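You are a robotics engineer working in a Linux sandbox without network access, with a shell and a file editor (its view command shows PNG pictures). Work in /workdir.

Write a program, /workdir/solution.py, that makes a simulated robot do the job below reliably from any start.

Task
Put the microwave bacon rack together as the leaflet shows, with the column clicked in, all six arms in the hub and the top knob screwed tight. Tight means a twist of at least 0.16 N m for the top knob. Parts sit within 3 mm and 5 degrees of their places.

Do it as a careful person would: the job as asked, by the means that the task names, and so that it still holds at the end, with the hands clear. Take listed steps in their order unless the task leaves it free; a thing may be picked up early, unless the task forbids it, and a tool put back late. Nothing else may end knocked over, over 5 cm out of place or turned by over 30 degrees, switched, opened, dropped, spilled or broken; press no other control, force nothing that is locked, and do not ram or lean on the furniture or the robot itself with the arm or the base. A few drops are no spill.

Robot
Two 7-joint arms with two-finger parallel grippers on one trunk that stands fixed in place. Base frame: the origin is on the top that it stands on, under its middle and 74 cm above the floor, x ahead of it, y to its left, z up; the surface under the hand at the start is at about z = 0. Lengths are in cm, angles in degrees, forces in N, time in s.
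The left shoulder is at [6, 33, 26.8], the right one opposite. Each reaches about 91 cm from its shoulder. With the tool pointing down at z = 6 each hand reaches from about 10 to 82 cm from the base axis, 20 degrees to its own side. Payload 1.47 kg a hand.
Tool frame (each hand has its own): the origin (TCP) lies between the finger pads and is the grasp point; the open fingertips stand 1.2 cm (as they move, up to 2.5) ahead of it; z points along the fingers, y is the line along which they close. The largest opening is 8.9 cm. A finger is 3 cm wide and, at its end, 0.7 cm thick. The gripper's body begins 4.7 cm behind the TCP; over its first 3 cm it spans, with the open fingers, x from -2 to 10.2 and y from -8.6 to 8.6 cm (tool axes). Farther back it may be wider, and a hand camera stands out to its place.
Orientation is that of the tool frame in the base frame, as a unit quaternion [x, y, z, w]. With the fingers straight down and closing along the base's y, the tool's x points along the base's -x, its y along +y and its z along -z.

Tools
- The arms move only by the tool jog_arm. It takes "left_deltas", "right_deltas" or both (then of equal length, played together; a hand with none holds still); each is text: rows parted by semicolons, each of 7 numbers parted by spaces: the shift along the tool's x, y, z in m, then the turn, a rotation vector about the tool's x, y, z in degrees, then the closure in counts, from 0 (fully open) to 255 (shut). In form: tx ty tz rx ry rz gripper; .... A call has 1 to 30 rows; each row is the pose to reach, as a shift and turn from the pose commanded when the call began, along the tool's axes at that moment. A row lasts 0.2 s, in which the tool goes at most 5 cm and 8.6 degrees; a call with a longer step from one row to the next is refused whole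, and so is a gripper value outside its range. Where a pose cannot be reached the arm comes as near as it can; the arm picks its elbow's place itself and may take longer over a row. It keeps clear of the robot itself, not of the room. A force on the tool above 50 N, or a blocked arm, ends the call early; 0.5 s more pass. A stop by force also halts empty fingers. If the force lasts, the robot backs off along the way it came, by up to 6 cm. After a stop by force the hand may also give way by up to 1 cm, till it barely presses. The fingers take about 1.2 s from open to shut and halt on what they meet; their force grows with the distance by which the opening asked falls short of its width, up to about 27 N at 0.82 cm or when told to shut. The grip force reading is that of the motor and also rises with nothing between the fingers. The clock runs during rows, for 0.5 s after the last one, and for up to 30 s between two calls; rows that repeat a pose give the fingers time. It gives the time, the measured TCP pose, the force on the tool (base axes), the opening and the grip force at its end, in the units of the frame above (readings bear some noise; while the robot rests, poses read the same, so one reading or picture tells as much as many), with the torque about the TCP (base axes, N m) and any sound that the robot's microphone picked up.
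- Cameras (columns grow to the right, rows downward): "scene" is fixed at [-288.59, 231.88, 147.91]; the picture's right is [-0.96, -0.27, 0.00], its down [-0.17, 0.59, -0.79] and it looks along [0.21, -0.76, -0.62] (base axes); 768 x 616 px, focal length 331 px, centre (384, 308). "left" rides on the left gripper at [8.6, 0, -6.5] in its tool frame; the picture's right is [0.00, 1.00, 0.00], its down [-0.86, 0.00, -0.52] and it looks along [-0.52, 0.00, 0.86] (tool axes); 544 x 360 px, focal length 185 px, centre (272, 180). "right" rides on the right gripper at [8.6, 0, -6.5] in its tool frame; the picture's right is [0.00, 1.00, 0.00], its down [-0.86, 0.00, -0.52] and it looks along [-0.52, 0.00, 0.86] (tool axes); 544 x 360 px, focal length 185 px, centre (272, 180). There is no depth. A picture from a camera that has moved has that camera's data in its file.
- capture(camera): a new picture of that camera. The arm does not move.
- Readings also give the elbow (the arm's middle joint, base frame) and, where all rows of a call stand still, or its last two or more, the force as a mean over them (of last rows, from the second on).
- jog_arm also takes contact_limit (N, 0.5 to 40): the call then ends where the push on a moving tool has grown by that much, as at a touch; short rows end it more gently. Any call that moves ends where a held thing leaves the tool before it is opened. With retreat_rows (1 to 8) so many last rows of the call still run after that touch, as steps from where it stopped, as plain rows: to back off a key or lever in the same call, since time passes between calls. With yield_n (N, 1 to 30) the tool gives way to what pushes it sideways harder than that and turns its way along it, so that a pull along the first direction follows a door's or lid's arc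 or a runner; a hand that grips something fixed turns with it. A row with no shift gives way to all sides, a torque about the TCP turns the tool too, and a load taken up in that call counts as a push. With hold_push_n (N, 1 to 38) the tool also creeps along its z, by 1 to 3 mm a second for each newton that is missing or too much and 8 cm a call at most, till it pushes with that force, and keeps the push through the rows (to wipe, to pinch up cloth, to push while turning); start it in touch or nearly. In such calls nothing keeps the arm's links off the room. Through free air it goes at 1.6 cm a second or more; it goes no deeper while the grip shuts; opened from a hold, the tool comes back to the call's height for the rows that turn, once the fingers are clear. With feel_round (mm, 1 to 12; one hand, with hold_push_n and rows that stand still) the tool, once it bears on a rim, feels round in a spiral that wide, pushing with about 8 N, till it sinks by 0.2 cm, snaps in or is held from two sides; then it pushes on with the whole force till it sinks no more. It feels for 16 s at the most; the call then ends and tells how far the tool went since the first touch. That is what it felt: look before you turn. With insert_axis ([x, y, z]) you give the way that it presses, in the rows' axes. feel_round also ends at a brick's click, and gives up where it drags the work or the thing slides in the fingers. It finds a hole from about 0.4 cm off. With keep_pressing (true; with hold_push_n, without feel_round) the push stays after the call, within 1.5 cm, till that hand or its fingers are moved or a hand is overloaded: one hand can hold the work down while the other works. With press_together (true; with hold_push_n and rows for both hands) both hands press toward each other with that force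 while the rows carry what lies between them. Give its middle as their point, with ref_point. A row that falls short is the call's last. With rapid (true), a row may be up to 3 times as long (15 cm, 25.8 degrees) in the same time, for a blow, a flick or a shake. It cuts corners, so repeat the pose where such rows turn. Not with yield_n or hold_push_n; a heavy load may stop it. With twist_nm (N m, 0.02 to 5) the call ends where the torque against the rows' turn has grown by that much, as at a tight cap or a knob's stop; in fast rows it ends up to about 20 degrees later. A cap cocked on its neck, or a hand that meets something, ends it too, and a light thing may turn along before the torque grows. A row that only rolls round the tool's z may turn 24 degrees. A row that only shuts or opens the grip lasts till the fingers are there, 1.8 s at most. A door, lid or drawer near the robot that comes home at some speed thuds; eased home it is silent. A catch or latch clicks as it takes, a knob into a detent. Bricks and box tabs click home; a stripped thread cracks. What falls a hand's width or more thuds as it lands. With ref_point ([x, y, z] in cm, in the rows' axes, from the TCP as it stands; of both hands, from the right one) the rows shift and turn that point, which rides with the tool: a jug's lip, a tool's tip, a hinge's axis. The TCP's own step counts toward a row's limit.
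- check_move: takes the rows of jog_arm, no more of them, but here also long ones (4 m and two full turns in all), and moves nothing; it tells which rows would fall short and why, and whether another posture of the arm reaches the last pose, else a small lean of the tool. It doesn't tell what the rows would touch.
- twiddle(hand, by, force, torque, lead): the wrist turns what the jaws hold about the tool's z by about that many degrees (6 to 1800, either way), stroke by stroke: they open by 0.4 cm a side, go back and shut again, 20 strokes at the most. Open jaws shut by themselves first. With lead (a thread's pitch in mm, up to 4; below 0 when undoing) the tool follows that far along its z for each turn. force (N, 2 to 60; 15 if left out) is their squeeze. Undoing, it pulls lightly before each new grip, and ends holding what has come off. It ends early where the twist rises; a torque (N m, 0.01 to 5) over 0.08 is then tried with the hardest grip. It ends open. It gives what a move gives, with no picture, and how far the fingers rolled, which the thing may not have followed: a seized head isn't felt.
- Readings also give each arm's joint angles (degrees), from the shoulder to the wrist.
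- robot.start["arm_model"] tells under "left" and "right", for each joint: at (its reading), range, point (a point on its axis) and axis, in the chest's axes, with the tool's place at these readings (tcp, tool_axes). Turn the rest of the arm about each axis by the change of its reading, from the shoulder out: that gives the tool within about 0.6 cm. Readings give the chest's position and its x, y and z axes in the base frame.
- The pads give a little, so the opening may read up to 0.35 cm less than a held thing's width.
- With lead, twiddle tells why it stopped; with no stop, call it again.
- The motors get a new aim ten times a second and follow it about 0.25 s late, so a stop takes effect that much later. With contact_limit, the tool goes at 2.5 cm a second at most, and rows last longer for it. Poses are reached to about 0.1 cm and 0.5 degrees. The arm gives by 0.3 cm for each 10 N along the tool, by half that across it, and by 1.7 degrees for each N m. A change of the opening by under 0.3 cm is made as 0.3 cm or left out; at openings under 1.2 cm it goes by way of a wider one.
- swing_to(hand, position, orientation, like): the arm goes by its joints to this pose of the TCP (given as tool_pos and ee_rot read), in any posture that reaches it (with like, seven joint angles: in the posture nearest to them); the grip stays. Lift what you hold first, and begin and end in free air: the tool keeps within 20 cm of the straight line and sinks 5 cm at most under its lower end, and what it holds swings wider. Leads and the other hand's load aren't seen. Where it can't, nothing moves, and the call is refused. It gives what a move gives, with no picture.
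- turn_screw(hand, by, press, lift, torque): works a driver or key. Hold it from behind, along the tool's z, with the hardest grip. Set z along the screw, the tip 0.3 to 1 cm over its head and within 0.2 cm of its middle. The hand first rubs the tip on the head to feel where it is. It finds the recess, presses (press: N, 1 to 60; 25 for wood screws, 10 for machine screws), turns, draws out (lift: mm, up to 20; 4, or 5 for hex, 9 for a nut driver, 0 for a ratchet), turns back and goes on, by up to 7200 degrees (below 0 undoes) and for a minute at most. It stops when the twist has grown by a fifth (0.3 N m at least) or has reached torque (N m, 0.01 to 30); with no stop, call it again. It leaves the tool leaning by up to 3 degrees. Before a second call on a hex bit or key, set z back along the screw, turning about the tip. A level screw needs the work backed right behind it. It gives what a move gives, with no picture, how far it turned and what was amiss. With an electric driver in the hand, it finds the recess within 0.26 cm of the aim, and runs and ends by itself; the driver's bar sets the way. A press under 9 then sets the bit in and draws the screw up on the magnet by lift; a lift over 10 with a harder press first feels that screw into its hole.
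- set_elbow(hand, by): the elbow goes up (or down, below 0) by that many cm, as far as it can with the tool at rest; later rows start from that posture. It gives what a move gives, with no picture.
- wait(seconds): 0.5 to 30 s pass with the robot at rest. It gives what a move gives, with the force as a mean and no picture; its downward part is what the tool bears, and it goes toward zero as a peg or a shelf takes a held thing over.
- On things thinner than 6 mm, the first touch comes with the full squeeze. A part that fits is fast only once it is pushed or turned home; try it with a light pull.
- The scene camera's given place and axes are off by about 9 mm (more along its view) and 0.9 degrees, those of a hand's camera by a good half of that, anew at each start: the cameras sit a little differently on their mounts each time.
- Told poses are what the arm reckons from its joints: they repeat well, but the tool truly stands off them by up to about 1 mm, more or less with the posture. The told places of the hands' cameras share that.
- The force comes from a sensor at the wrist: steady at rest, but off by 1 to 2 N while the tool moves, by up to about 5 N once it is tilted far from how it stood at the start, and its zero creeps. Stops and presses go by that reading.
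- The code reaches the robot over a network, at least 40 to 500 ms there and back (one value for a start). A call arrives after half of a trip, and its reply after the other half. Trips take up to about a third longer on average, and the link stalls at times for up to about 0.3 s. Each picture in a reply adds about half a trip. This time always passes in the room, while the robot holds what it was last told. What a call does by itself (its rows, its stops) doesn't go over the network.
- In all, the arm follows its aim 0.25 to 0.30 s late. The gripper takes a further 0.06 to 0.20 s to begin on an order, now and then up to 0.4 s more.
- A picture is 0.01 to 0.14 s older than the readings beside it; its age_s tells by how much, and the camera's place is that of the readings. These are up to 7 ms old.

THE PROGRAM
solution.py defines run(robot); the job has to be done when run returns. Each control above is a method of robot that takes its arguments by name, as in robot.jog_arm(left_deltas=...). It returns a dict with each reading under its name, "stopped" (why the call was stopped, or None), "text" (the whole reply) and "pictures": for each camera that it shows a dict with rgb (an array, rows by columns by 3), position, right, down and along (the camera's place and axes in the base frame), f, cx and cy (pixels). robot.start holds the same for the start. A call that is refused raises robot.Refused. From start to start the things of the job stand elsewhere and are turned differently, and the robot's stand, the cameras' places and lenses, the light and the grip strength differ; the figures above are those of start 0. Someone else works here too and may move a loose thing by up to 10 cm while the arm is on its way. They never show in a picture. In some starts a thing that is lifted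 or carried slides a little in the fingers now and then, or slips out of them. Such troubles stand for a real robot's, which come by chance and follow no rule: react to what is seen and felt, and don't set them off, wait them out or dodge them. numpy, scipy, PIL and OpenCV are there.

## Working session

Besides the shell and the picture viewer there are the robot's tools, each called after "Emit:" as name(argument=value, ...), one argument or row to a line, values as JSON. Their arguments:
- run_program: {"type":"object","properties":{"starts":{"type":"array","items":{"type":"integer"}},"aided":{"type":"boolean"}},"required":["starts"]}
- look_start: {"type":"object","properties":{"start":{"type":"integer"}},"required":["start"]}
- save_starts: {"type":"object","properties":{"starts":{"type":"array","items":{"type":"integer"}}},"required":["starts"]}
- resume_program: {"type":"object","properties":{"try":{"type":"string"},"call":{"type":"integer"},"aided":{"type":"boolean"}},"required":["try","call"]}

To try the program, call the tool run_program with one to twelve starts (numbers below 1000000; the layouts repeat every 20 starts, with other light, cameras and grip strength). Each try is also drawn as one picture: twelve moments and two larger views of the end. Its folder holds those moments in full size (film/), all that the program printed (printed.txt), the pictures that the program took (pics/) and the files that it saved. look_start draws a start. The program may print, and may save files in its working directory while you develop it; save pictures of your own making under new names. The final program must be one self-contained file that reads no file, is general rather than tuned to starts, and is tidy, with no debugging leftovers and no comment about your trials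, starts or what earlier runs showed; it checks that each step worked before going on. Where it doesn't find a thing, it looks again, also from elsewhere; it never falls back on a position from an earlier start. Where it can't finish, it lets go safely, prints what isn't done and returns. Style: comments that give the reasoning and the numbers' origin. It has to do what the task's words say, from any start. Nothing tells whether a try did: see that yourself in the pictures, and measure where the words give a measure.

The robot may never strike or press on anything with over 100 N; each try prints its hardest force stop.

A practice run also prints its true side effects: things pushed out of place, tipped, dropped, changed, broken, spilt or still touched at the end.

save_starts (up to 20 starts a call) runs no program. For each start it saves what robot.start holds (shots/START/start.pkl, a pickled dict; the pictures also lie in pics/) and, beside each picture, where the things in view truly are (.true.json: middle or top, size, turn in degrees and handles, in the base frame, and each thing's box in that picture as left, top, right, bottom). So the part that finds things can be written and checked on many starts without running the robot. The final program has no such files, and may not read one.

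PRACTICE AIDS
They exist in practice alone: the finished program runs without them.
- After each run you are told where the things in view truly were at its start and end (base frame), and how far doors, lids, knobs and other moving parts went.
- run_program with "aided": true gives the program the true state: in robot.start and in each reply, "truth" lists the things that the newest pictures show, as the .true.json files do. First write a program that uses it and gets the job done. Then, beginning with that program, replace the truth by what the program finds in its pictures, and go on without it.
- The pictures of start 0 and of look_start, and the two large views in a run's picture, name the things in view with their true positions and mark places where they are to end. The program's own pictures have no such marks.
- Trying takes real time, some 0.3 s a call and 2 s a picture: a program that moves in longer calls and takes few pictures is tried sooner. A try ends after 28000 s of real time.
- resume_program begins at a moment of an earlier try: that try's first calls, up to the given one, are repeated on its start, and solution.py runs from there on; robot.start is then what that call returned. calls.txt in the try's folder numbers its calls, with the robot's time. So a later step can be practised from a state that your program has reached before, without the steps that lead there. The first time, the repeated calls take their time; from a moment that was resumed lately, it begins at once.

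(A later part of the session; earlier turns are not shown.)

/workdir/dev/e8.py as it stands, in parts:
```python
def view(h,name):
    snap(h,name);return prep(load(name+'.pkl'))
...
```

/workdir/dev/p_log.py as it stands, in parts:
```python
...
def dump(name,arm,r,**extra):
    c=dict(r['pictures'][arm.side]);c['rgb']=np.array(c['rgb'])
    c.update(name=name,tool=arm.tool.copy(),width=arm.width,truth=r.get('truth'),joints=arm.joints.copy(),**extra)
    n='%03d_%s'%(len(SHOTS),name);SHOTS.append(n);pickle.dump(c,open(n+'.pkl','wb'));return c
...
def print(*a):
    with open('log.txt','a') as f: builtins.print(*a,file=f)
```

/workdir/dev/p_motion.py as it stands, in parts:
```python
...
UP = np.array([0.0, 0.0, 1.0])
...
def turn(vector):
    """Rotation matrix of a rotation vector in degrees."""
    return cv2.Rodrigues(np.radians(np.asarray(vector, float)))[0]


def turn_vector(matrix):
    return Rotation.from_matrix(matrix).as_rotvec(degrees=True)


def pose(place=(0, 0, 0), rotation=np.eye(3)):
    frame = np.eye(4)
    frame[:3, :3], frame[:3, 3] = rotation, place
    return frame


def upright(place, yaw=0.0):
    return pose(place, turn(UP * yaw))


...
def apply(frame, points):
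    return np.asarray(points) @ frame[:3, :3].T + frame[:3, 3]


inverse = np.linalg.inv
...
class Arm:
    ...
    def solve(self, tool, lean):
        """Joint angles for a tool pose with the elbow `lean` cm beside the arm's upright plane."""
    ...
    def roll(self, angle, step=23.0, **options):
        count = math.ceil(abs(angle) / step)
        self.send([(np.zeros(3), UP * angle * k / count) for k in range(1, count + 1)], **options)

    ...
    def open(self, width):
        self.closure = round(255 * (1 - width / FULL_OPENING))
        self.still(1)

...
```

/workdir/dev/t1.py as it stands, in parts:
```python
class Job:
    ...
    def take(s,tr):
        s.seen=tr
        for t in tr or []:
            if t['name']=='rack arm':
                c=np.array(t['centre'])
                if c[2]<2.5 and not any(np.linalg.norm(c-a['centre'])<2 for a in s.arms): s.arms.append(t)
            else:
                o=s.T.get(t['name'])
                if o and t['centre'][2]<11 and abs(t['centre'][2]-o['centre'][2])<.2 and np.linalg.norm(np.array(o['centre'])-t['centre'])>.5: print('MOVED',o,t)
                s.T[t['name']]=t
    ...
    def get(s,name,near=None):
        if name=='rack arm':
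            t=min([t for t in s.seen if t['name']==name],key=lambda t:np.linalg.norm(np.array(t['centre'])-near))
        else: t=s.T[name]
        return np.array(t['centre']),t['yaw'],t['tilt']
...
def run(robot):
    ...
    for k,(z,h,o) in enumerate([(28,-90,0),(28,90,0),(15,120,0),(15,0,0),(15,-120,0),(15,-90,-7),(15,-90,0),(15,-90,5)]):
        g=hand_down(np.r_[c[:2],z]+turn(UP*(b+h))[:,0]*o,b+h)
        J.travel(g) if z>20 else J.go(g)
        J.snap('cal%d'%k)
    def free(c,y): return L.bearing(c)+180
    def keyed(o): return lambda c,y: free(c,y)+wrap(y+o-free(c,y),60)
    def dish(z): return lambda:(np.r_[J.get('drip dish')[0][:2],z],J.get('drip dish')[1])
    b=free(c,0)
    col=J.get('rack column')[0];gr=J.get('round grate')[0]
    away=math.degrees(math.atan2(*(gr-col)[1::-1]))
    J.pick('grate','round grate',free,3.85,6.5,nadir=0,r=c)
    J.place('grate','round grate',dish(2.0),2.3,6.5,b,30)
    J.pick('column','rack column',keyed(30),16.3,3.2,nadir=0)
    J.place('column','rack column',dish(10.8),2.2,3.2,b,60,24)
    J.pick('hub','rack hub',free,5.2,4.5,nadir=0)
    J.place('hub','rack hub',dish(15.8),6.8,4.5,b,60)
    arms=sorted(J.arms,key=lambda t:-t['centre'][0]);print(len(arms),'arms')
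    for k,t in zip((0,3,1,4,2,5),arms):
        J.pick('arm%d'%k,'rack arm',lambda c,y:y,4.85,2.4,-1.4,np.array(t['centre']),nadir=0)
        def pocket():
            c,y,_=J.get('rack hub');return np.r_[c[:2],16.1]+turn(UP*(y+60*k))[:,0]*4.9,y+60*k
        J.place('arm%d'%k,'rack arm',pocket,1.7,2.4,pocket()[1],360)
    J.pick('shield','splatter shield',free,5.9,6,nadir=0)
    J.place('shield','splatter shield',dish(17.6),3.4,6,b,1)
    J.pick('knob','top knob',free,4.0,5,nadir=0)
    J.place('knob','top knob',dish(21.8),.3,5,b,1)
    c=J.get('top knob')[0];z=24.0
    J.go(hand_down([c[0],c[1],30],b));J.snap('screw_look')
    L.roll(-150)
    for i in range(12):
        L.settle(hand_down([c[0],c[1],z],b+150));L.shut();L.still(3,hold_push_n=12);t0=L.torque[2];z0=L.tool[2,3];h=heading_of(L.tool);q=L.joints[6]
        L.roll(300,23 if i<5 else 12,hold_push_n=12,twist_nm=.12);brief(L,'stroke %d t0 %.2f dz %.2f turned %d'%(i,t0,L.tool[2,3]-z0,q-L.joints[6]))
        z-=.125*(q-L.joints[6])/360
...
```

```bash
cd /workdir; cat > dev/p_vision.py <<'E'


def polygon(radius, corners, start=0.0):
    angles = np.radians(start + np.arange(corners) * 360 / corners)
    return radius * np.c_[np.cos(angles), np.sin(angles)]


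def rectangle(x0, x1, y0, y1):
    return np.array([[x0, y0], [x1, y0], [x1, y1], [x0, y1]], float)


def hexagon(across_flats):
    return polygon(across_flats / math.sqrt(3), 6, 30)


def nudge(change):
    return pose(change[:3], turn(change[3:]))


class Shape:
    def __init__(self, prisms, marks=(), spacing=0.15):
        self.spacing, self.points, self.tangents, self.rounds, self.solids = spacing, [], [], [], []
        for outline, bottom, top in prisms:
            self.add_loop(outline, bottom)
            self.add_loop(outline, top)
            heights = self.steps(top - bottom) * (top - bottom) + bottom
            if np.ndim(outline):
                self.points += [[*corner, z] for corner in outline for z in heights]
                self.tangents += [UP] * (len(outline) * len(heights))
            else:
                self.rounds += [(outline, z) for z in heights]
                outline = polygon(outline, 32)
            sides = (np.roll(outline, -1, 0) - outline)[:, ::-1] * [1, -1]
            sides /= np.linalg.norm(sides, axis=1)[:, None]
            self.solids.append((np.r_[np.c_[sides, 0 * sides[:, 0]], [UP, -UP]],
                                np.r_[(sides * outline).sum(1), top, -bottom]))
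        for outline, z in marks:
            self.add_loop(outline, z)
        self.points, self.tangents = np.array(self.points), np.array(self.tangents)
        self.rounds = np.reshape(self.rounds, (-1, 2))

    def steps(self, length):
        count = max(1, round(length / self.spacing))
        return (np.arange(count) + 1) / (count + 1)

    def add_loop(self, outline, z):
        if np.ndim(outline):
            for start, end in zip(outline, np.roll(outline, -1, 0)):
                length = np.linalg.norm(end - start)
                for part in self.steps(length):
                    self.points.append([*(start + (end - start) * part), z])
                    self.tangents.append([*(end - start) / length, 0])
        else:
            for x, y in polygon(1, min(120, round(2 * math.pi * outline / self.spacing))):
                self.points.append([outline * x, outline * y, z])
                self.tangents.append([-y, x, 0])

    def hides(self, points, eye, margin):
        hidden = np.zeros(len(points), bool)
        for normals, offsets in self.solids:
            slope = (eye - points) @ normals.T + 1e-9
            crossing = (offsets + margin - points @ normals.T) / slope
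            hidden |= np.where(slope < 0, crossing, 0).max(1) < np.where(slope > 0, crossing, 1).min(1)
        return hidden

    def edges(self, eye):
        radius, z = np.r_[self.rounds, self.rounds].T
        half = np.arccos(np.minimum(radius / np.linalg.norm(eye[:2]), 1)) * np.repeat([1, -1], len(self.rounds))
        angles = math.atan2(eye[1], eye[0]) + half
        points = np.r_[self.points, np.c_[radius * np.cos(angles), radius * np.sin(angles), z]]
        tangents = np.r_[self.tangents, np.tile(UP, (len(z), 1))]
        seen = ~self.hides(points, eye, -0.02)
        return points[seen], tangents[seen]


def fingers(width):
    tip = np.interp(width, [2.6, 4.7, 6.8, 8.9], [2.57, 2.37, 1.97, 1.27])
    return Shape([(rectangle(-1.5, 1.5, *sorted([side * width / 2, side * (width / 2 + thick)])), tip - back, tip - front)
                  for side in (1, -1) for thick, back, front in ((0.9, 2, 0), (1.8, 4, 1), (6, 12, 3.5))], spacing=9)


MOUNT = pose([8.6, 0, -6.5], turn([0, -31.2, 0]) @ turn([0, 0, 90]))


class View:
    def __init__(self, picture, tool, width, mount):
        self.tool, self.camera = tool, tool @ mount
        self.focal, self.centre = picture["f"], np.array([picture["cx"], picture["cy"]]) - 0.5
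        self.rgb = cv2.GaussianBlur(np.asarray(picture["rgb"], np.float32), (0, 0), 0.6)
        self.blockers = [(fingers(width), tool)]

    def project(self, points, frame=np.eye(4)):
        seen = apply(inverse(self.camera) @ frame, points)
        return seen[..., :2] / np.maximum(seen[..., 2:], 0.1) * self.focal + self.centre

    def edges(self, shape, frame):
        points, tangents = shape.edges(apply(inverse(frame), self.camera[:3, 3]))
        pixels = self.project(points, frame)
        seen = (np.abs(pixels - self.centre) < self.centre - 4).all(1)
        for blocker, place in self.blockers:
            back = inverse(place)
            seen &= ~blocker.hides(apply(back @ frame, points), apply(back, self.camera[:3, 3]), 0.08)
        along = self.project(points + 0.01 * tangents, frame) - pixels
        along /= np.linalg.norm(along, axis=1)[:, None] + 1e-12
        return points[seen], pixels[seen], along[seen] @ [[0, -1], [1, 0]]

    def sample(self, image, pixels):
        return cv2.remap(image, pixels.astype(np.float32), None, cv2.INTER_CUBIC)

    def match(self, shape, frame, reach):
        points, pixels, normals = self.edges(shape, frame)
        if not len(points):
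            return points, pixels, normals, np.zeros(0)
        offsets = np.arange(-reach - 1, reach + 1.1, 0.5)
        line = pixels[:, None] + normals[:, None] * offsets[:, None]
        beside = normals[:, None] @ [[0, 0.8], [-0.8, 0]]
        profile = sum(self.sample(self.rgb, line + k * beside) for k in (-1, 0, 1)) / 3
        slope = np.linalg.norm(profile[:, 2:] - profile[:, :-2], axis=2)
        before, here, after = slope[:, :-2], slope[:, 1:-1], slope[:, 2:]
        offsets = offsets[2:-2]
        merit = ((here > before) & (here >= after)) * np.sqrt(here) * np.exp(-0.5 * (offsets / reach) ** 2)
        best = np.arange(len(points)), merit.argmax(1)
        a, b, c = before[best], here[best], after[best]
        found = offsets[best[1]] + 0.25 * np.clip((a - c) / np.minimum(a - 2 * b + c, -1e-6), -1, 1)
        weight = (merit[best] > 0) * np.clip((b - 2) / 10, 0, 1)
        return points, pixels + normals * found[:, None], normals, weight
E
cat > dev/dv.py <<'E'
import pickle,glob,sys,os,time
exec(open('/workdir/dev/p_motion.py').read()+open('/workdir/dev/p_vision.py').read())
np.set_printoptions(precision=2,suppress=True,linewidth=190)
RUNS=sorted([d for d in glob.glob('/workdir/runs/0*') if 17<=int(d.split('/')[-1][:3])<=20],key=lambda d:int(d.split('start')[-1]))
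def sid(d): return int(d.split('start')[-1])
CAL=pickle.load(open('/workdir/dev/cal.pkl','rb')) if os.path.exists('/workdir/dev/cal.pkl') else {}
def load(d,name,mount=None):
    fs=sorted(glob.glob('%s/???_%s.pkl'%(d,name)));out=[]
    for f in fs:
        p=pickle.load(open(f,'rb'));v=View(p,p['tool'],p['width'],CAL.get(sid(d),MOUNT) if mount is None else mount);v.p=p;v.name='%d %s'%(sid(d),p['name']);out.append(v)
    return out
def truth(v,name,near=None):
    l=[t for t in v.p['truth'] if t['name']==name]
    if not l: return None
    return l[0] if near is None else min(l,key=lambda t:np.linalg.norm(np.array(t['centre'])-near))
def zoom(v,u,size=400,gain=None,more=(),text='',pad=8):
    c=(u.max(0)+u.min(0))/2;half=np.ptp(u,axis=0).max()/2+pad;s=size/(2*half)
    M=np.array([[-s,0,size/2+s*c[0]],[0,-s,size/2+s*c[1]]]);im=cv2.warpAffine(v.p['rgb'],M,(size,size),flags=cv2.INTER_CUBIC)
    if gain: im=(255*(im/255.)**gain).astype('u1')
    for pts,col in [(u,(0,255,255))]+list(more):
        for p in pts@M[:,:2].T+M[:,2]: cv2.circle(im,(int(p[0]*8),int(p[1]*8)),6,col,-1,cv2.LINE_AA,3)
    cv2.putText(im,v.name+' '+text,(3,12),0,.42,(255,255,0));return im
def save(ims,cols,f='/workdir/dev/o.png'):
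    h=max(i.shape[0] for i in ims);w=max(i.shape[1] for i in ims);W=np.zeros((h*((len(ims)+cols-1)//cols),w*cols,3),'u1')
    for k,i in enumerate(ims): W[h*(k//cols):h*(k//cols)+i.shape[0],w*(k%cols):w*(k%cols)+i.shape[1]]=i
    cv2.imwrite(f,W[:,:,::-1])
E
cat > dev/q2.py <<'E'
exec(open('/workdir/dev/dv.py').read())
print(MOUNT,turn_vector(MOUNT[:3,:3]))
# dish BA over the calibration views, geometry free
def dish(g): return Shape([(g[1],2.6,3.0)][:0],[(g[0],3.0),(g[1],3.0),(hexagon(g[2]),3.0)],.12)
for d in RUNS:
    V=load(d,'cal?',MOUNT);t=truth(V[2],'drip dish');F=upright([*t['centre'][:2],0],t['yaw'])
    x=np.zeros(13);S=Shape([],[(9.4,3.0)])
    for reach in (10,6,3,2,1.5,1.5):
        if reach==2: S=Shape([],[(9.4,3.0),(1.48,3.0),(hexagon(1.44),3.0)])
        def setv(x):
            for v in V: v.camera=v.tool@MOUNT@nudge(x[:6]);v.focal=184.7*(1+x[11]/100)
            return F@nudge([x[6],x[7],0,0,0,x[8]])
        def pts(p,x): return p*np.where(np.linalg.norm(p[:,:2],axis=1)[:,None]>5,[1+x[9]/9.4]*2+[1],1)+UP*x[10]*(np.linalg.norm(p[:,:2],axis=1)[:,None]>5)
        f=setv(x);M=[v.match(S,f,reach) for v in V]
        def res(x):
            f=setv(x);return np.concatenate([((v.project(pts(m[0],x),f)-m[1])*m[2]).sum(1)*m[3] for v,m in zip(V,M)]+[x*[.1,.1,.1,.1,.1,.1,.01,.01,.01,.1,.1,1e3,1]])
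        x=least_squares(res,x,loss='cauchy',f_scale=max(.4,reach/4)).x
    r=res(x);print(sid(d),x[:11],np.median(abs(r)).round(2));CAL[sid(d)]=MOUNT@nudge(x[:6])
pickle.dump(CAL,open('dev/cal.pkl','wb'))
E
time python dev/q2.py
```

```text
[[ 0.   -0.86 -0.52  8.6 ]
 [ 1.    0.    0.    0.  ]
 [ 0.   -0.52  0.86 -6.5 ]
 [ 0.    0.    0.    1.  ]] [-24.45 -24.45  87.57]
0 [  0.55   3.78  -5.61   1.11  -1.07  -0.41  -0.03   0.03 155.87   0.07  -0.23] 0.13
2 [ -0.29   0.66  -0.64   0.05   0.16   0.12   0.03  -0.04 -41.16   0.12  -0.25] 0.21
3 [  0.87   8.04 -12.66   0.44  -1.02  -0.18  -0.09   0.01 -32.11   0.2    0.09] 0.0
4 [ -0.51   2.27  -3.08  -0.1   -0.41   1.86  -0.04   0.07 -29.77  -0.03  -0.05] 0.26
5 [ -0.53   0.8   -2.03   0.22   1.1    0.15   0.     0.04 -29.71  -0.02   0.  ] 0.27
6 [-0.05 -0.02  0.15  0.62  0.29  0.02 -0.04  0.02 -2.17  0.09 -0.07] 0.16
7 [ 0.24  0.58 -3.33 -1.39 -1.26  1.66  0.06 -0.08  1.57 -0.01 -0.  ] 0.21
8 [-1.12 -7.06 12.02  0.59  4.07 -7.02 -0.01 -0.05 -8.33 -0.02  0.01] 0.06
9 [ -0.08   2.14  -1.27   1.2    0.25   0.45   0.05  -0.01 124.71   0.01   0.03] 0.23
10 [  0.04  -1.34  -0.78  -1.76   0.63  -0.08   0.1    0.02 -27.72   0.14  -0.11] 0.16
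11 [   0.08   -5.74   11.42   -0.53    0.93   -2.57   -0.01   -0.03 -119.56    0.      0.01] 0.13
12 [ 0.74 -5.16  9.76 -0.46 -1.24  1.04 -0.08  0.   41.54 -0.02  0.01] 0.09
13 [-0.1   1.27 -2.19 -0.81 -0.1   0.22 -0.04  0.01 37.79 -0.16  0.12] 0.22
14 [-0.22 -0.06 -0.81  0.04 -0.28 -0.16  0.01  0.02 59.18  0.08 -0.21] 0.17
15 [  -0.5    -0.     -0.13   -0.03   -0.05    0.58   -0.02   -0.01 -112.01    0.16   -0.22] 0.23
16 [ -1.16   0.92   1.51   0.21   2.76   0.1    0.15   0.03 -32.18  -0.04   0.02] 0.18
17 [ -0.08  -6.56   9.48  -0.8    1.14   0.2   -0.    -0.02 106.28   0.04  -0.  ] 0.11
18 [ -0.46  -3.01   6.79  -1.39  -0.37   0.78  -0.    -0.03 -29.53   0.17  -0.01] 0.05
19 [ -0.14   4.3   -7.88   0.44   0.63  -2.66  -0.06  -0.01 -55.55   0.18  -0.24] 0.12
real	0m33.255s
user	0m59.783s
sys	0m0.120s
```

```bash
cd /workdir; cat >> dev/p_vision.py <<'E'


def adjust(sights, spread, reaches=(3, 2, 1.5, 1.2, 1.2), start=None):
    spread = np.array(spread, float)
    free = np.flatnonzero(spread)
    values = np.zeros(len(spread)) if start is None else np.array(start, float)
    for reach in reaches:
        matches = [view.match(shape, frame, reach) for view, shape, frame in sights(values)]
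        weight = np.concatenate([match[3] for match in matches])

        def misses(trial):
            return np.concatenate([((view.project(points, frame) - pixels) * normals).sum(1) for
                                   (view, _, frame), (points, pixels, normals, _) in zip(sights(trial), matches)])
        miss = misses(values)
        slopes = np.array([misses(values + 0.01 * np.eye(len(values))[k]) - miss for k in free]).T / 0.01
        step = np.zeros(len(free))
        for _ in range(5):
            trust = weight / (1 + ((miss + slopes @ step) / (0.35 * reach)) ** 2)
            step = -np.linalg.solve(slopes.T * trust @ slopes + np.diag(spread[free] ** -2.0),
                                    slopes.T * trust @ miss + values[free] / spread[free] ** 2)
        values[free] += step
    agree = weight * (np.abs(miss + slopes @ step) < 0.7)
    return values, agree.sum() / max(len(agree), 20)
E
cat >> dev/dv.py <<'E'
def redness(v):
    r,g,b=np.moveaxis(v.rgb,2,0);return np.clip(((r-g)/(r+g+10)-.15)/.2,0,1)
E
cat > dev/q2.py <<'E'
exec(open('/workdir/dev/dv.py').read())
ims=[]
for d in RUNS:
    V=load(d,'cal?',MOUNT);t=truth(V[2],'drip dish');F=upright([*t['centre'][:2],0],t['yaw'])
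    S=Shape([],[(9.4,3.0)])
    def sights(x): return [(v,S,v.camera@inverse(v.camera@nudge(x[:6]))@F@nudge([x[6],x[7],0,0,0,x[8]])) for v in V]
    keep=[v.rgb for v in V]
    for v in V: v.rgb=np.repeat(redness(v)[...,None]*100,3,2)
    x,q=adjust(sights,[.5,.5,.5,.7,.7,.7,1,1,0],(14,8,4,2))
    for v,k in zip(V,keep): v.rgb=k
    x2,q2=adjust(sights,[.5,.5,.5,.7,.7,.7,1,1,0],(2,1.5,1.2),x)
    print(sid(d),x,q.round(2),x2,q2.round(2));CAL[sid(d)]=MOUNT@nudge(x2[:6])
    if sid(d) in(10,7):
        for v,s,f in sights(x2)[:6]: ims.append(zoom(v,v.edges(Shape([],[(9.4,3.0),(1.48,3),(hexagon(1.44),3)],.3),f)[1]))
save(ims,4)
pickle.dump(CAL,open('dev/cal.pkl','wb'))
E
export OMP_NUM_THREADS=1 OPENBLAS_NUM_THREADS=1; time python dev/q2.py
```

```text
0 [ 0.02 -0.17 -0.02  0.56  0.29 -0.24  0.01  0.03  0.  ] 0.91 [ 0.02 -0.15  0.01  0.67  0.3  -0.24  0.    0.04  0.  ] 0.87
2 [-0.26  0.65 -0.48 -0.1   0.24 -0.34  0.02 -0.01  0.  ] 0.84 [-0.23  0.56 -0.52 -0.16  0.16 -0.24  0.01 -0.04  0.  ] 0.89
3 [ 0.39  0.39 -0.28 -0.2  -0.37 -0.6  -0.03  0.04  0.  ] 0.92 [ 0.4   0.44 -0.24 -0.03 -0.4  -0.6  -0.02  0.03  0.  ] 0.8
4 [-0.36  0.22 -0.12 -0.04 -0.39  0.36 -0.03  0.04  0.  ] 0.87 [-0.38  0.19 -0.1  -0.01 -0.29  0.26 -0.03  0.02  0.  ] 0.92
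5 [-0.23  0.29 -1.07  0.63  0.68  0.02  0.    0.05  0.  ] 0.94 [-0.2   0.3  -1.02  0.72  0.62 -0.03  0.    0.04  0.  ] 0.89
6 [ 0.16 -0.48  0.66 -0.09 -0.01 -0.25 -0.01  0.03  0.  ] 0.93 [ 0.17 -0.46  0.69 -0.03 -0.05 -0.23 -0.01  0.03  0.  ] 0.9
7 [-0.09  0.15  0.2  -0.58 -0.3   0.27  0.05 -0.08  0.  ] 0.89 [-0.11  0.2   0.24 -0.41 -0.27  0.31  0.04 -0.08  0.  ] 0.85
8 [ 0.19  0.39 -0.74  0.22 -0.82  0.15 -0.04 -0.03  0.  ] 0.88 [ 0.19  0.44 -0.67  0.37 -0.82  0.22 -0.04 -0.03  0.  ] 0.89
9 [ 0.2   0.46 -0.18  0.5  -0.09 -0.    0.02 -0.01  0.  ] 0.89 [ 0.18  0.48 -0.13  0.65 -0.04 -0.05  0.01 -0.02  0.  ] 0.89
10 [ 0.42  0.64  0.26  0.56  0.16 -0.13  0.1   0.04  0.  ] 0.93 [ 0.42  0.65  0.33  0.63  0.15 -0.01  0.09  0.04  0.  ] 0.86
11 [ 0.24  0.72 -0.22 -0.11  0.02 -0.24  0.    0.02  0.  ] 0.96 [ 0.22  0.75 -0.16  0.01  0.06 -0.19  0.    0.02  0.  ] 0.92
12 [ 0.19 -0.28  0.22 -0.06  0.52  0.02 -0.09  0.01  0.  ] 0.93 [ 0.19 -0.27  0.27  0.    0.52  0.02 -0.08  0.01  0.  ] 0.89
13 [-0.36  0.   -0.35  0.19  0.28  0.04 -0.01 -0.01  0.  ] 0.95 [-0.33  0.05 -0.27  0.34  0.23  0.03 -0.01 -0.01  0.  ] 0.94
14 [-0.23  0.07 -0.93  0.07 -0.26 -0.18  0.01  0.02  0.  ] 0.97 [-0.23  0.1  -0.85  0.18 -0.28 -0.13  0.01  0.02  0.  ] 0.96
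15 [-0.51  0.12 -0.25 -0.06 -0.07  0.68  0.   -0.01  0.  ] 0.92 [-0.43  0.16 -0.21  0.08 -0.2   0.51 -0.01 -0.01  0.  ] 0.89
16 [-0.18  0.25  0.83 -0.02  0.19  0.07  0.08 -0.07  0.  ] 0.92 [-0.2   0.27  0.88  0.07  0.21  0.22  0.07 -0.06  0.  ] 0.9
17 [ 0.99  0.39  0.49 -0.   -0.71 -0.31  0.02  0.02  0.  ] 0.96 [ 0.98  0.42  0.54  0.11 -0.68 -0.3   0.02  0.02  0.  ] 0.91
18 [-0.68  0.09  0.63 -0.37  0.35  0.17 -0.03 -0.01  0.  ] 0.93 [-0.7   0.13  0.68 -0.21  0.38  0.26 -0.02 -0.02  0.  ] 0.88
19 [ 0.    0.31  0.44  0.21 -0.    0.31 -0.02  0.02  0.  ] 0.95 [-0.01  0.31  0.54  0.3   0.02  0.36 -0.02  0.02  0.  ] 0.93
real	0m1.937s
user	0m1.845s
sys	0m0.100s
```

View /workdir/dev/o.png

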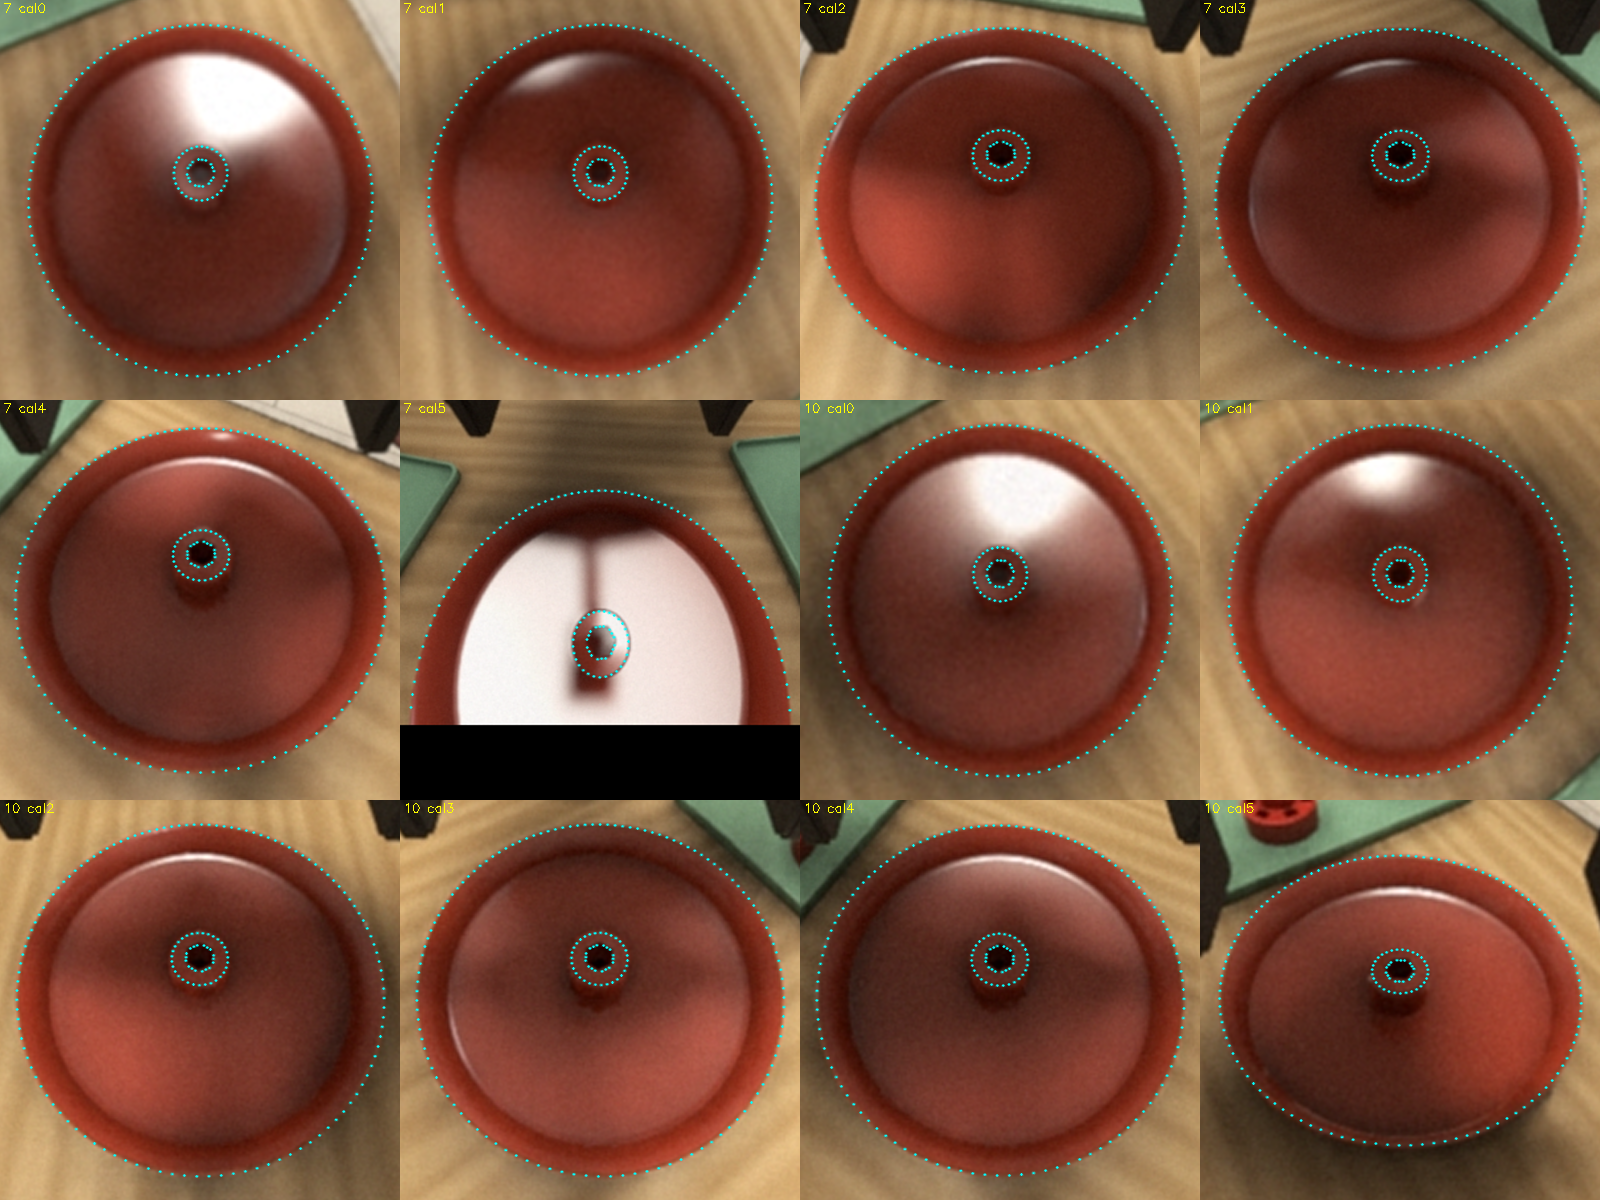

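```bash
cd /workdir; cat >> dev/dv.py <<'E'
class Par:
    """a shape whose points move with parameters: dev-only geometry fit"""
def geofit(items,make,g0,gs,nloc,locs,reaches=(2,1.5,1.2,1.2),verbose=True):
    # items: list of (views, frame_fn(view,x)); make(g)->Shape with constant point count; per-item local params
    g=np.array(g0,float);gs=np.array(gs,float);X=[np.zeros(nloc) for _ in items];locs=np.array(locs,float);free=np.flatnonzero(locs)
    for reach in reaches:
        S=make(g);Ss=[make(g+.002*np.eye(len(g))[k]) for k in range(len(g))]
        H=np.diag(gs**-2.);b=(g-g0)/gs**2;back=[];allr=[]
        for (V,fn),x in zip(items,X):
            Js=[];rs=[];ws=[]
            for v in V:
                f=fn(v,x);P,u,n,w=v.match(S,f,reach)
                if not len(P): continue
                eye=apply(inverse(f),v.camera[:3,3]);P0=S.every(eye);idx=np.abs(P[:,None]-P0).sum(2).argmin(1)
                def miss(P,f): return ((v.project(P,f)-u)*n).sum(1)
                r=miss(P,f);J=[(miss(s.every(eye)[idx],f)-r)/.002 for s in Ss]+[(miss(P,fn(v,x+.01*np.eye(nloc)[k]))-r)/.01 for k in free]
                Js.append(np.array(J).T);rs.append(r);ws.append(w/(1+(r/(.35*reach))**2))
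            J=np.vstack(Js);r=np.concatenate(rs);w=np.concatenate(ws);n=len(g);A=J.T*w@J;c=J.T*w@r;allr.append(r[w>.05])
            A[n:,n:]+=np.diag(locs[free]**-2.);c[n:]+=x[free]/locs[free]**2
            K=np.linalg.inv(A[n:,n:]);H+=A[:n,:n]-A[:n,n:]@K@A[n:,:n];b+=c[:n]-A[:n,n:]@K@c[n:];back.append((K,A[n:,:n],c[n:]))
        dg=-np.linalg.solve(H,b);g+=dg
        for x,(K,B,c) in zip(X,back): x[free]-=K@(c+B@dg)
        if verbose: print(reach,g.round(3).tolist(),np.median(abs(np.concatenate(allr))).round(3))
    return g,np.array(X)
def every(self,eye):
    radius, z = np.r_[self.rounds, self.rounds].T
    half = np.arccos(np.minimum(radius / np.linalg.norm(eye[:2]), 1)) * np.repeat([1, -1], len(self.rounds))
    angles = math.atan2(eye[1], eye[0]) + half
    return np.r_[self.points, np.c_[radius * np.cos(angles), radius * np.sin(angles), z]]
Shape.every=every
E
cat > dev/q3.py <<'E'
exec(open('/workdir/dev/dv.py').read())
items=[]
for d in RUNS:
    V=load(d,'cal?')+load(d,'survey?')+load(d,'grate_done');t=truth(V[2],'drip dish');F=upright([*t['centre'][:2],0],t['yaw'])
    items.append((V,lambda v,x,F=F:v.camera@inverse(v.camera@nudge(x[:6]))@F@nudge([x[6],x[7],0,0,0,x[8]])))
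def make(g): return Shape([],[(g[0],g[1]),(hexagon(g[2]),g[3])],.135)
g,X=geofit(items,make,[9.4,3,1.44,3],[1,1,1,1],9,[.5,.5,.5,.7,.7,.7,1,1,10],(2,1.5,1.2,1.2,1.2,1.2))
print(X);print(X.mean(0),X.std(0))
for sc in (-.01,-.005,0,.005,.01):
    for V,_ in items:
        for v in V: v.focal=184.7*(1+sc)
    g,X=geofit(items,make,[9.4,3,1.44,3],[1,1,1,1],9,[.5,.5,.5,.7,.7,.7,1,1,10],(2,1.5,1.2,1.2),False)
    S=make(g);r=[]
    for (V,fn),x in zip(items,X):
        M=[(v,v.match(S,fn(v,x),1.2)) for v in V];r.append(np.mean(np.minimum(.5,abs(np.concatenate([((v.project(m[0],fn(v,x))-m[1])*m[2]).sum(1)[m[3]>.5] for v,m in M])))))
    print(sc,g,(np.array(r)*1000).round().astype(int),X.mean(0))
E
export OMP_NUM_THREADS=1 OPENBLAS_NUM_THREADS=1; time python dev/q3.py
```

```text
2 [9.419, 3.227, 1.401, 3.397] 0.378
1.5 [9.426, 3.164, 1.399, 3.361] 0.248
1.2 [9.43, 3.122, 1.4, 3.326] 0.232
1.2 [9.433, 3.105, 1.4, 3.313] 0.229
1.2 [9.434, 3.094, 1.4, 3.302] 0.227
1.2 [9.435, 3.086, 1.4, 3.295] 0.228
[[ 0.01  0.05 -0.13 -0.01 -0.04  0.05 -0.    0.02  0.61]
 [-0.02  0.13 -0.1   0.13  0.08 -0.07 -0.   -0.03 -0.14]
 [ 0.06  0.01 -0.16 -0.09 -0.12 -0.14 -0.03  0.03 -0.78]
 [-0.01  0.07 -0.12  0.03  0.04 -0.04 -0.03  0.02 -0.03]
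 [ 0.02  0.02 -0.17 -0.11  0.02 -0.22  0.    0.05  0.2 ]
 [-0.01  0.06 -0.13  0.03  0.01  0.11 -0.01  0.03 -0.28]
 [ 0.06  0.   -0.14 -0.12 -0.14 -0.04  0.04 -0.08  0.17]
 [-0.03  0.06 -0.14 -0.    0.14 -0.28 -0.04 -0.03 -0.13]
 [-0.05 -0.07 -0.15 -0.26  0.14 -0.09  0.02 -0.02  0.32]
 [-0.06  0.06 -0.17 -0.01  0.14 -0.11  0.1   0.03 -0.11]
 [-0.02 -0.07 -0.16 -0.27  0.05 -0.02  0.    0.02  0.5 ]
 [ 0.02  0.05 -0.15 -0.   -0.03 -0.05 -0.08  0.01  1.13]
 [ 0.03 -0.   -0.14 -0.12 -0.08  0.03 -0.01 -0.01 -0.37]
 [ 0.01  0.04 -0.16 -0.05 -0.03 -0.    0.01  0.02  0.08]
 [-0.01 -0.01 -0.15 -0.11 -0.04  0.11 -0.01 -0.01  0.51]
 [ 0.04  0.02 -0.14 -0.04 -0.17  0.16  0.06 -0.06 -0.08]
 [-0.02  0.01 -0.16 -0.09  0.03  0.06  0.02  0.02 -0.08]
 [-0.04 -0.03 -0.15 -0.19  0.12 -0.14 -0.03 -0.02 -0.22]
 [ 0.05 -0.05 -0.16 -0.23 -0.09 -0.11 -0.02  0.02  0.16]]
[ 0.    0.02 -0.15 -0.08  0.   -0.04  0.    0.    0.08] [0.03 0.05 0.02 0.1  0.09 0.11 0.04 0.03 0.41]
-0.01 [9.43 3.39 1.41 3.55] [269 288 281 299 277 269 283 242 283 290 252 238 227 239 274 297 267 276 262] [ 0.01  0.11 -0.23 -0.2  -0.02 -0.02  0.    0.    0.06]
-0.005 [9.43 3.27 1.4  3.45] [250 272 275 277 260 258 278 232 276 293 229 235 219 227 264 286 244 255 236] [ 0.01  0.08 -0.21 -0.14 -0.01 -0.03  0.    0.    0.07]
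0 [9.43 3.11 1.4  3.31] [246 268 277 267 266 251 284 240 278 294 224 249 214 221 257 278 230 244 225] [ 0.    0.03 -0.16 -0.08 -0.   -0.04  0.    0.    0.08]
0.005 [9.43 2.92 1.4  3.14] [258 270 289 276 267 255 305 265 280 299 237 267 217 225 263 284 240 248 235] [-0.01 -0.04 -0.08 -0.01  0.02 -0.04  0.    0.    0.08]
0.01 [9.42 2.75 1.39 3.  ] [286 274 297 298 275 278 323 289 291 309 258 282 229 239 279 292 267 261 261] [-0.02 -0.09 -0.    0.05  0.05 -0.04 -0.    0.    0.08]
real	0m12.854s
user	0m12.330s
sys	0m0.474s
```

```bash
cd /workdir; cat > dev/q2.py <<'E'
exec(open('/workdir/dev/dv.py').read())
for d in RUNS:
    V=load(d,'cal?',MOUNT)+load(d,'survey?',MOUNT);t=truth(V[2],'drip dish');F=upright([*t['centre'][:2],0],t['yaw'])
    S=Shape([],[(9.435,2.8)])
    def sights(x): return [(v,S,v.camera@inverse(v.camera@nudge(x[:6]))@F@nudge([x[6],x[7],0,0,0,x[8]])) for v in V]
    keep=[v.rgb for v in V]
    for v in V: v.rgb=np.repeat(redness(v)[...,None]*100,3,2)
    x,q=adjust(sights,[.5,.5,.5,.7,.7,.7,1,1,0],(14,8,4,2))
    for v,k in zip(V,keep): v.rgb=k
    S=Shape([],[(9.435,2.8),(hexagon(1.4),3)])
    x2,q2=adjust(sights,[.5,.5,.5,.7,.7,.7,1,1,10],(2,1.5,1.2,1.2),x)
    CAL[sid(d)]=MOUNT@nudge(x2[:6])
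pickle.dump(CAL,open('dev/cal.pkl','wb'))
E
cat > dev/q4.py <<'E'
exec(open('/workdir/dev/dv.py').read())
part=sys.argv[1]
def spin(o,a): return o@turn(UP*a)[:2,:2].T
def hub(g): return Shape([(g[0],g[7],g[1]),(g[2],g[1],g[3])],[(g[4],g[3])]+[(spin(rectangle(g[5]-g[6],g[5]+g[6],-g[8],g[8]),60*k),g[1]) for k in range(6)],.131)
def grate(g): return Shape([(g[0],g[9],g[1]),(g[2],g[1],g[3])],[(g[4],g[3])]+[(g[5]+g[6]*k+s*g[7],g[1]) for k in range(5) for s in (-1,1)][:-1]+[(spin(rectangle(2.4,7.5,-g[8],g[8]),30*k),g[1]) for k in range(12)],.231)
def column(g): return Shape([(g[0],g[8],g[1]),(hexagon(g[2]),g[1],g[3]),(g[4],g[3],g[5]),(g[6],g[5],g[7])],[],.171)
def arm(g): return Shape([(rectangle(g[0],g[1],-g[2],g[2]),g[3],g[4]),(rectangle(g[5],g[1],-g[2],g[2]),g[4],g[6]),(rectangle(g[7],g[8],-g[9],g[9]),g[10],g[3])],[],.131)
def shield(g): return Shape([(g[0],g[1],g[2])],[(g[3],g[2])],.131)
def knob(g): return Shape([(g[0],g[1],g[2]),(g[3],g[4],g[1])],[],.131)
M={'hub':('rack hub',hub,[2.75,1.95,1.4,3.42,.83,2,.415,0,.515]),'grate':('round grate',grate,[7.9,.6,2.36,2.42,1.65,3.3,1.1,.2,.2,0]),
'column':('rack column',column,[1.1,13.05,1.4,15.05,.6,18.6,.35,19.85,2.2]),'arm':('rack arm',arm,[-3.3,3.3,.5,1.65,2.95,2.7,3.35,-3.3,-2.5,.5,0]),
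'shield':('splatter shield',shield,[2.04,2.85,4.15,.61]),'knob':('top knob',knob,[1.58,1.1,2.8,.7,0])}
name,make,g0=M[part]
items=[]
for d in RUNS:
  for tag in (['arm0','arm4','arm5'] if part=='arm' else [part]):
    h=load(d,tag+'_held0')[0]
    for kind in ('nadir','hover','held0'):
        V=load(d,tag+'_'+kind)
        if not V: continue
        t=truth(V[0],name,h.tool[:3,3])
        if t is None or t['tilt']>0: continue
        F=upright([*t['centre'][:2],.45],t['yaw']);items.append((V,lambda v,x,F=F:F@nudge(x)))
S=make(np.array(g0));
g,X=geofit(items,make,g0,[.2]*len(g0),6,[.15,.15,.04,0,0,1 if part not in('shield','knob') else 0],(3,2,1.5,1.2,1.2,1.2))
# offsets in tool frame
for kind in ('nadir','hover','held0'):
    o=[np.r_[V[0].tool[:3,:3].T@(fn(0,x)-fn(0,0*x))[:3,3],x[5]] for (V,fn),x in zip(items,X) if V[0].name.endswith(kind)];print(kind,len(o),np.mean(o,0),np.std(o,0))
S=make(g);ims=[]
for k in np.linspace(0,len(items)-1,8).astype(int):
    V,fn=items[k];ims.append(zoom(V[0],V[0].edges(S,fn(0,X[k]))[1],gain=.6))
save(ims,4,'dev/o_%s.png'%part)
E
export OMP_NUM_THREADS=1 OPENBLAS_NUM_THREADS=1; python dev/q2.py; for p in hub grate column arm shield knob; do echo $p; python dev/q4.py $p | tail -5; done
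```

```text
hub
1.2 [2.786, 1.854, 1.406, 3.369, 0.833, 1.993, 0.417, -0.073, 0.511] 0.195
1.2 [2.791, 1.848, 1.406, 3.369, 0.833, 1.993, 0.417, -0.057, 0.511] 0.192
nadir 8 [-0.05 -0.02 -0.01  0.01] [0.01 0.05 0.02 0.17]
hover 19 [-0.05  0.01  0.01  0.04] [0.03 0.04 0.01 0.19]
held0 19 [-0.07  0.01  0.    0.22] [0.04 0.03 0.01 0.18]
grate
1.2 [7.895, 0.611, 2.362, 2.332, 1.651, 3.294, 1.1, 0.216, 0.193, 0.615] 0.18
1.2 [7.895, 0.612, 2.362, 2.332, 1.651, 3.294, 1.1, 0.216, 0.193, 0.616] 0.18
nadir 8 [-0.04 -0.   -0.01 -0.01] [0.04 0.04 0.03 0.22]
hover 19 [-0.05  0.02  0.    0.03] [0.04 0.05 0.02 0.21]
held0 19 [-0.03 -0.    0.   -0.05] [0.05 0.05 0.02 0.23]
column
1.2 [1.1, 13.25, 1.415, 15.211, 0.612, 18.61, 0.366, 19.845, 2.443] 0.214
1.2 [1.1, 13.252, 1.415, 15.216, 0.612, 18.61, 0.366, 19.842, 2.445] 0.211
nadir 8 [-0.01 -0.01 -0.   -0.09] [0.03 0.06 0.   0.1 ]
hover 19 [ 0.03  0.01  0.   -0.19] [0.03 0.05 0.01 0.16]
held0 19 [ 0.08  0.02 -0.    0.04] [0.03 0.04 0.02 0.23]
arm
1.2 [-3.269, 3.241, 0.506, 1.646, 2.944, 2.689, 3.262, -3.274, -3.277, 0.51, 0.093] 0.163
1.2 [-3.274, 3.226, 0.505, 1.659, 2.954, 2.675, 3.272, -3.276, -3.276, 0.51, 0.099] 0.16
nadir 0 nan nan
hover 57 [0.01 0.   0.   0.  ] [0.06 0.06 0.01 0.35]
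held0 56 [-0.01  0.   -0.   -0.11] [0.05 0.05 0.02 0.41]
shield
3 [2.03, 2.999, 4.127, 0.62] 0.579
2 [2.031, 3.004, 4.119, 0.624] 0.111
knob
1.2 [1.55, 1.195, 2.739, 0.788, 0.019] 0.352
1.2 [1.551, 1.196, 2.734, 0.788, 0.033] 0.337
nadir 8 [-0.01 -0.01  0.    0.  ] [0.03 0.03 0.01 0.  ]
hover 19 [ 0.03  0.01 -0.    0.  ] [0.06 0.03 0.02 0.  ]
held0 19 [ 0.01 -0.01 -0.01  0.  ] [0.07 0.03 0.01 0.  ]
numpy/_core/fromnumeric.py:3860: RuntimeWarning: Mean of empty slice.
  return _methods._mean(a, axis=axis, dtype=dtype,
numpy/_core/_methods.py:144: RuntimeWarning: invalid value encountered in scalar divide
  ret = ret.dtype.type(ret / rcount)
numpy/_core/_methods.py:222: RuntimeWarning: Degrees of freedom <= 0 for slice
  ret = _var(a, axis=axis, dtype=dtype, out=out, ddof=ddof,
numpy/_core/_methods.py:180: RuntimeWarning: invalid value encountered in divide
  arrmean = um.true_divide(arrmean, div, out=arrmean,
numpy/_core/_methods.py:214: RuntimeWarning: invalid value encountered in scalar divide
  ret = ret.dtype.type(ret / rcount)
Traceback (most recent call last):
  File "/workdir/dev/q4.py", line 25, in <module>
    g,X=geofit(items,make,g0,[.2]*len(g0),6,[.15,.15,.04,0,0,1 if part not in('shield','knob') else 0],(3,2,1.5,1.2,1.2,1.2))
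        ~~~~~~^^^^^^^^^^^^^^^^^^^^^^^^^^^^^^^^^^^^^^^^^^^^^^^^^^^^^^^^^^^^^^^^^^^^^^^^^^^^^^^^^^^^^^^^^^^^^^^^^^^^^^^^^^^^^^^
  File "<string>", line 44, in geofit
IndexError: index 240 is out of bounds for axis 0 with size 240
```

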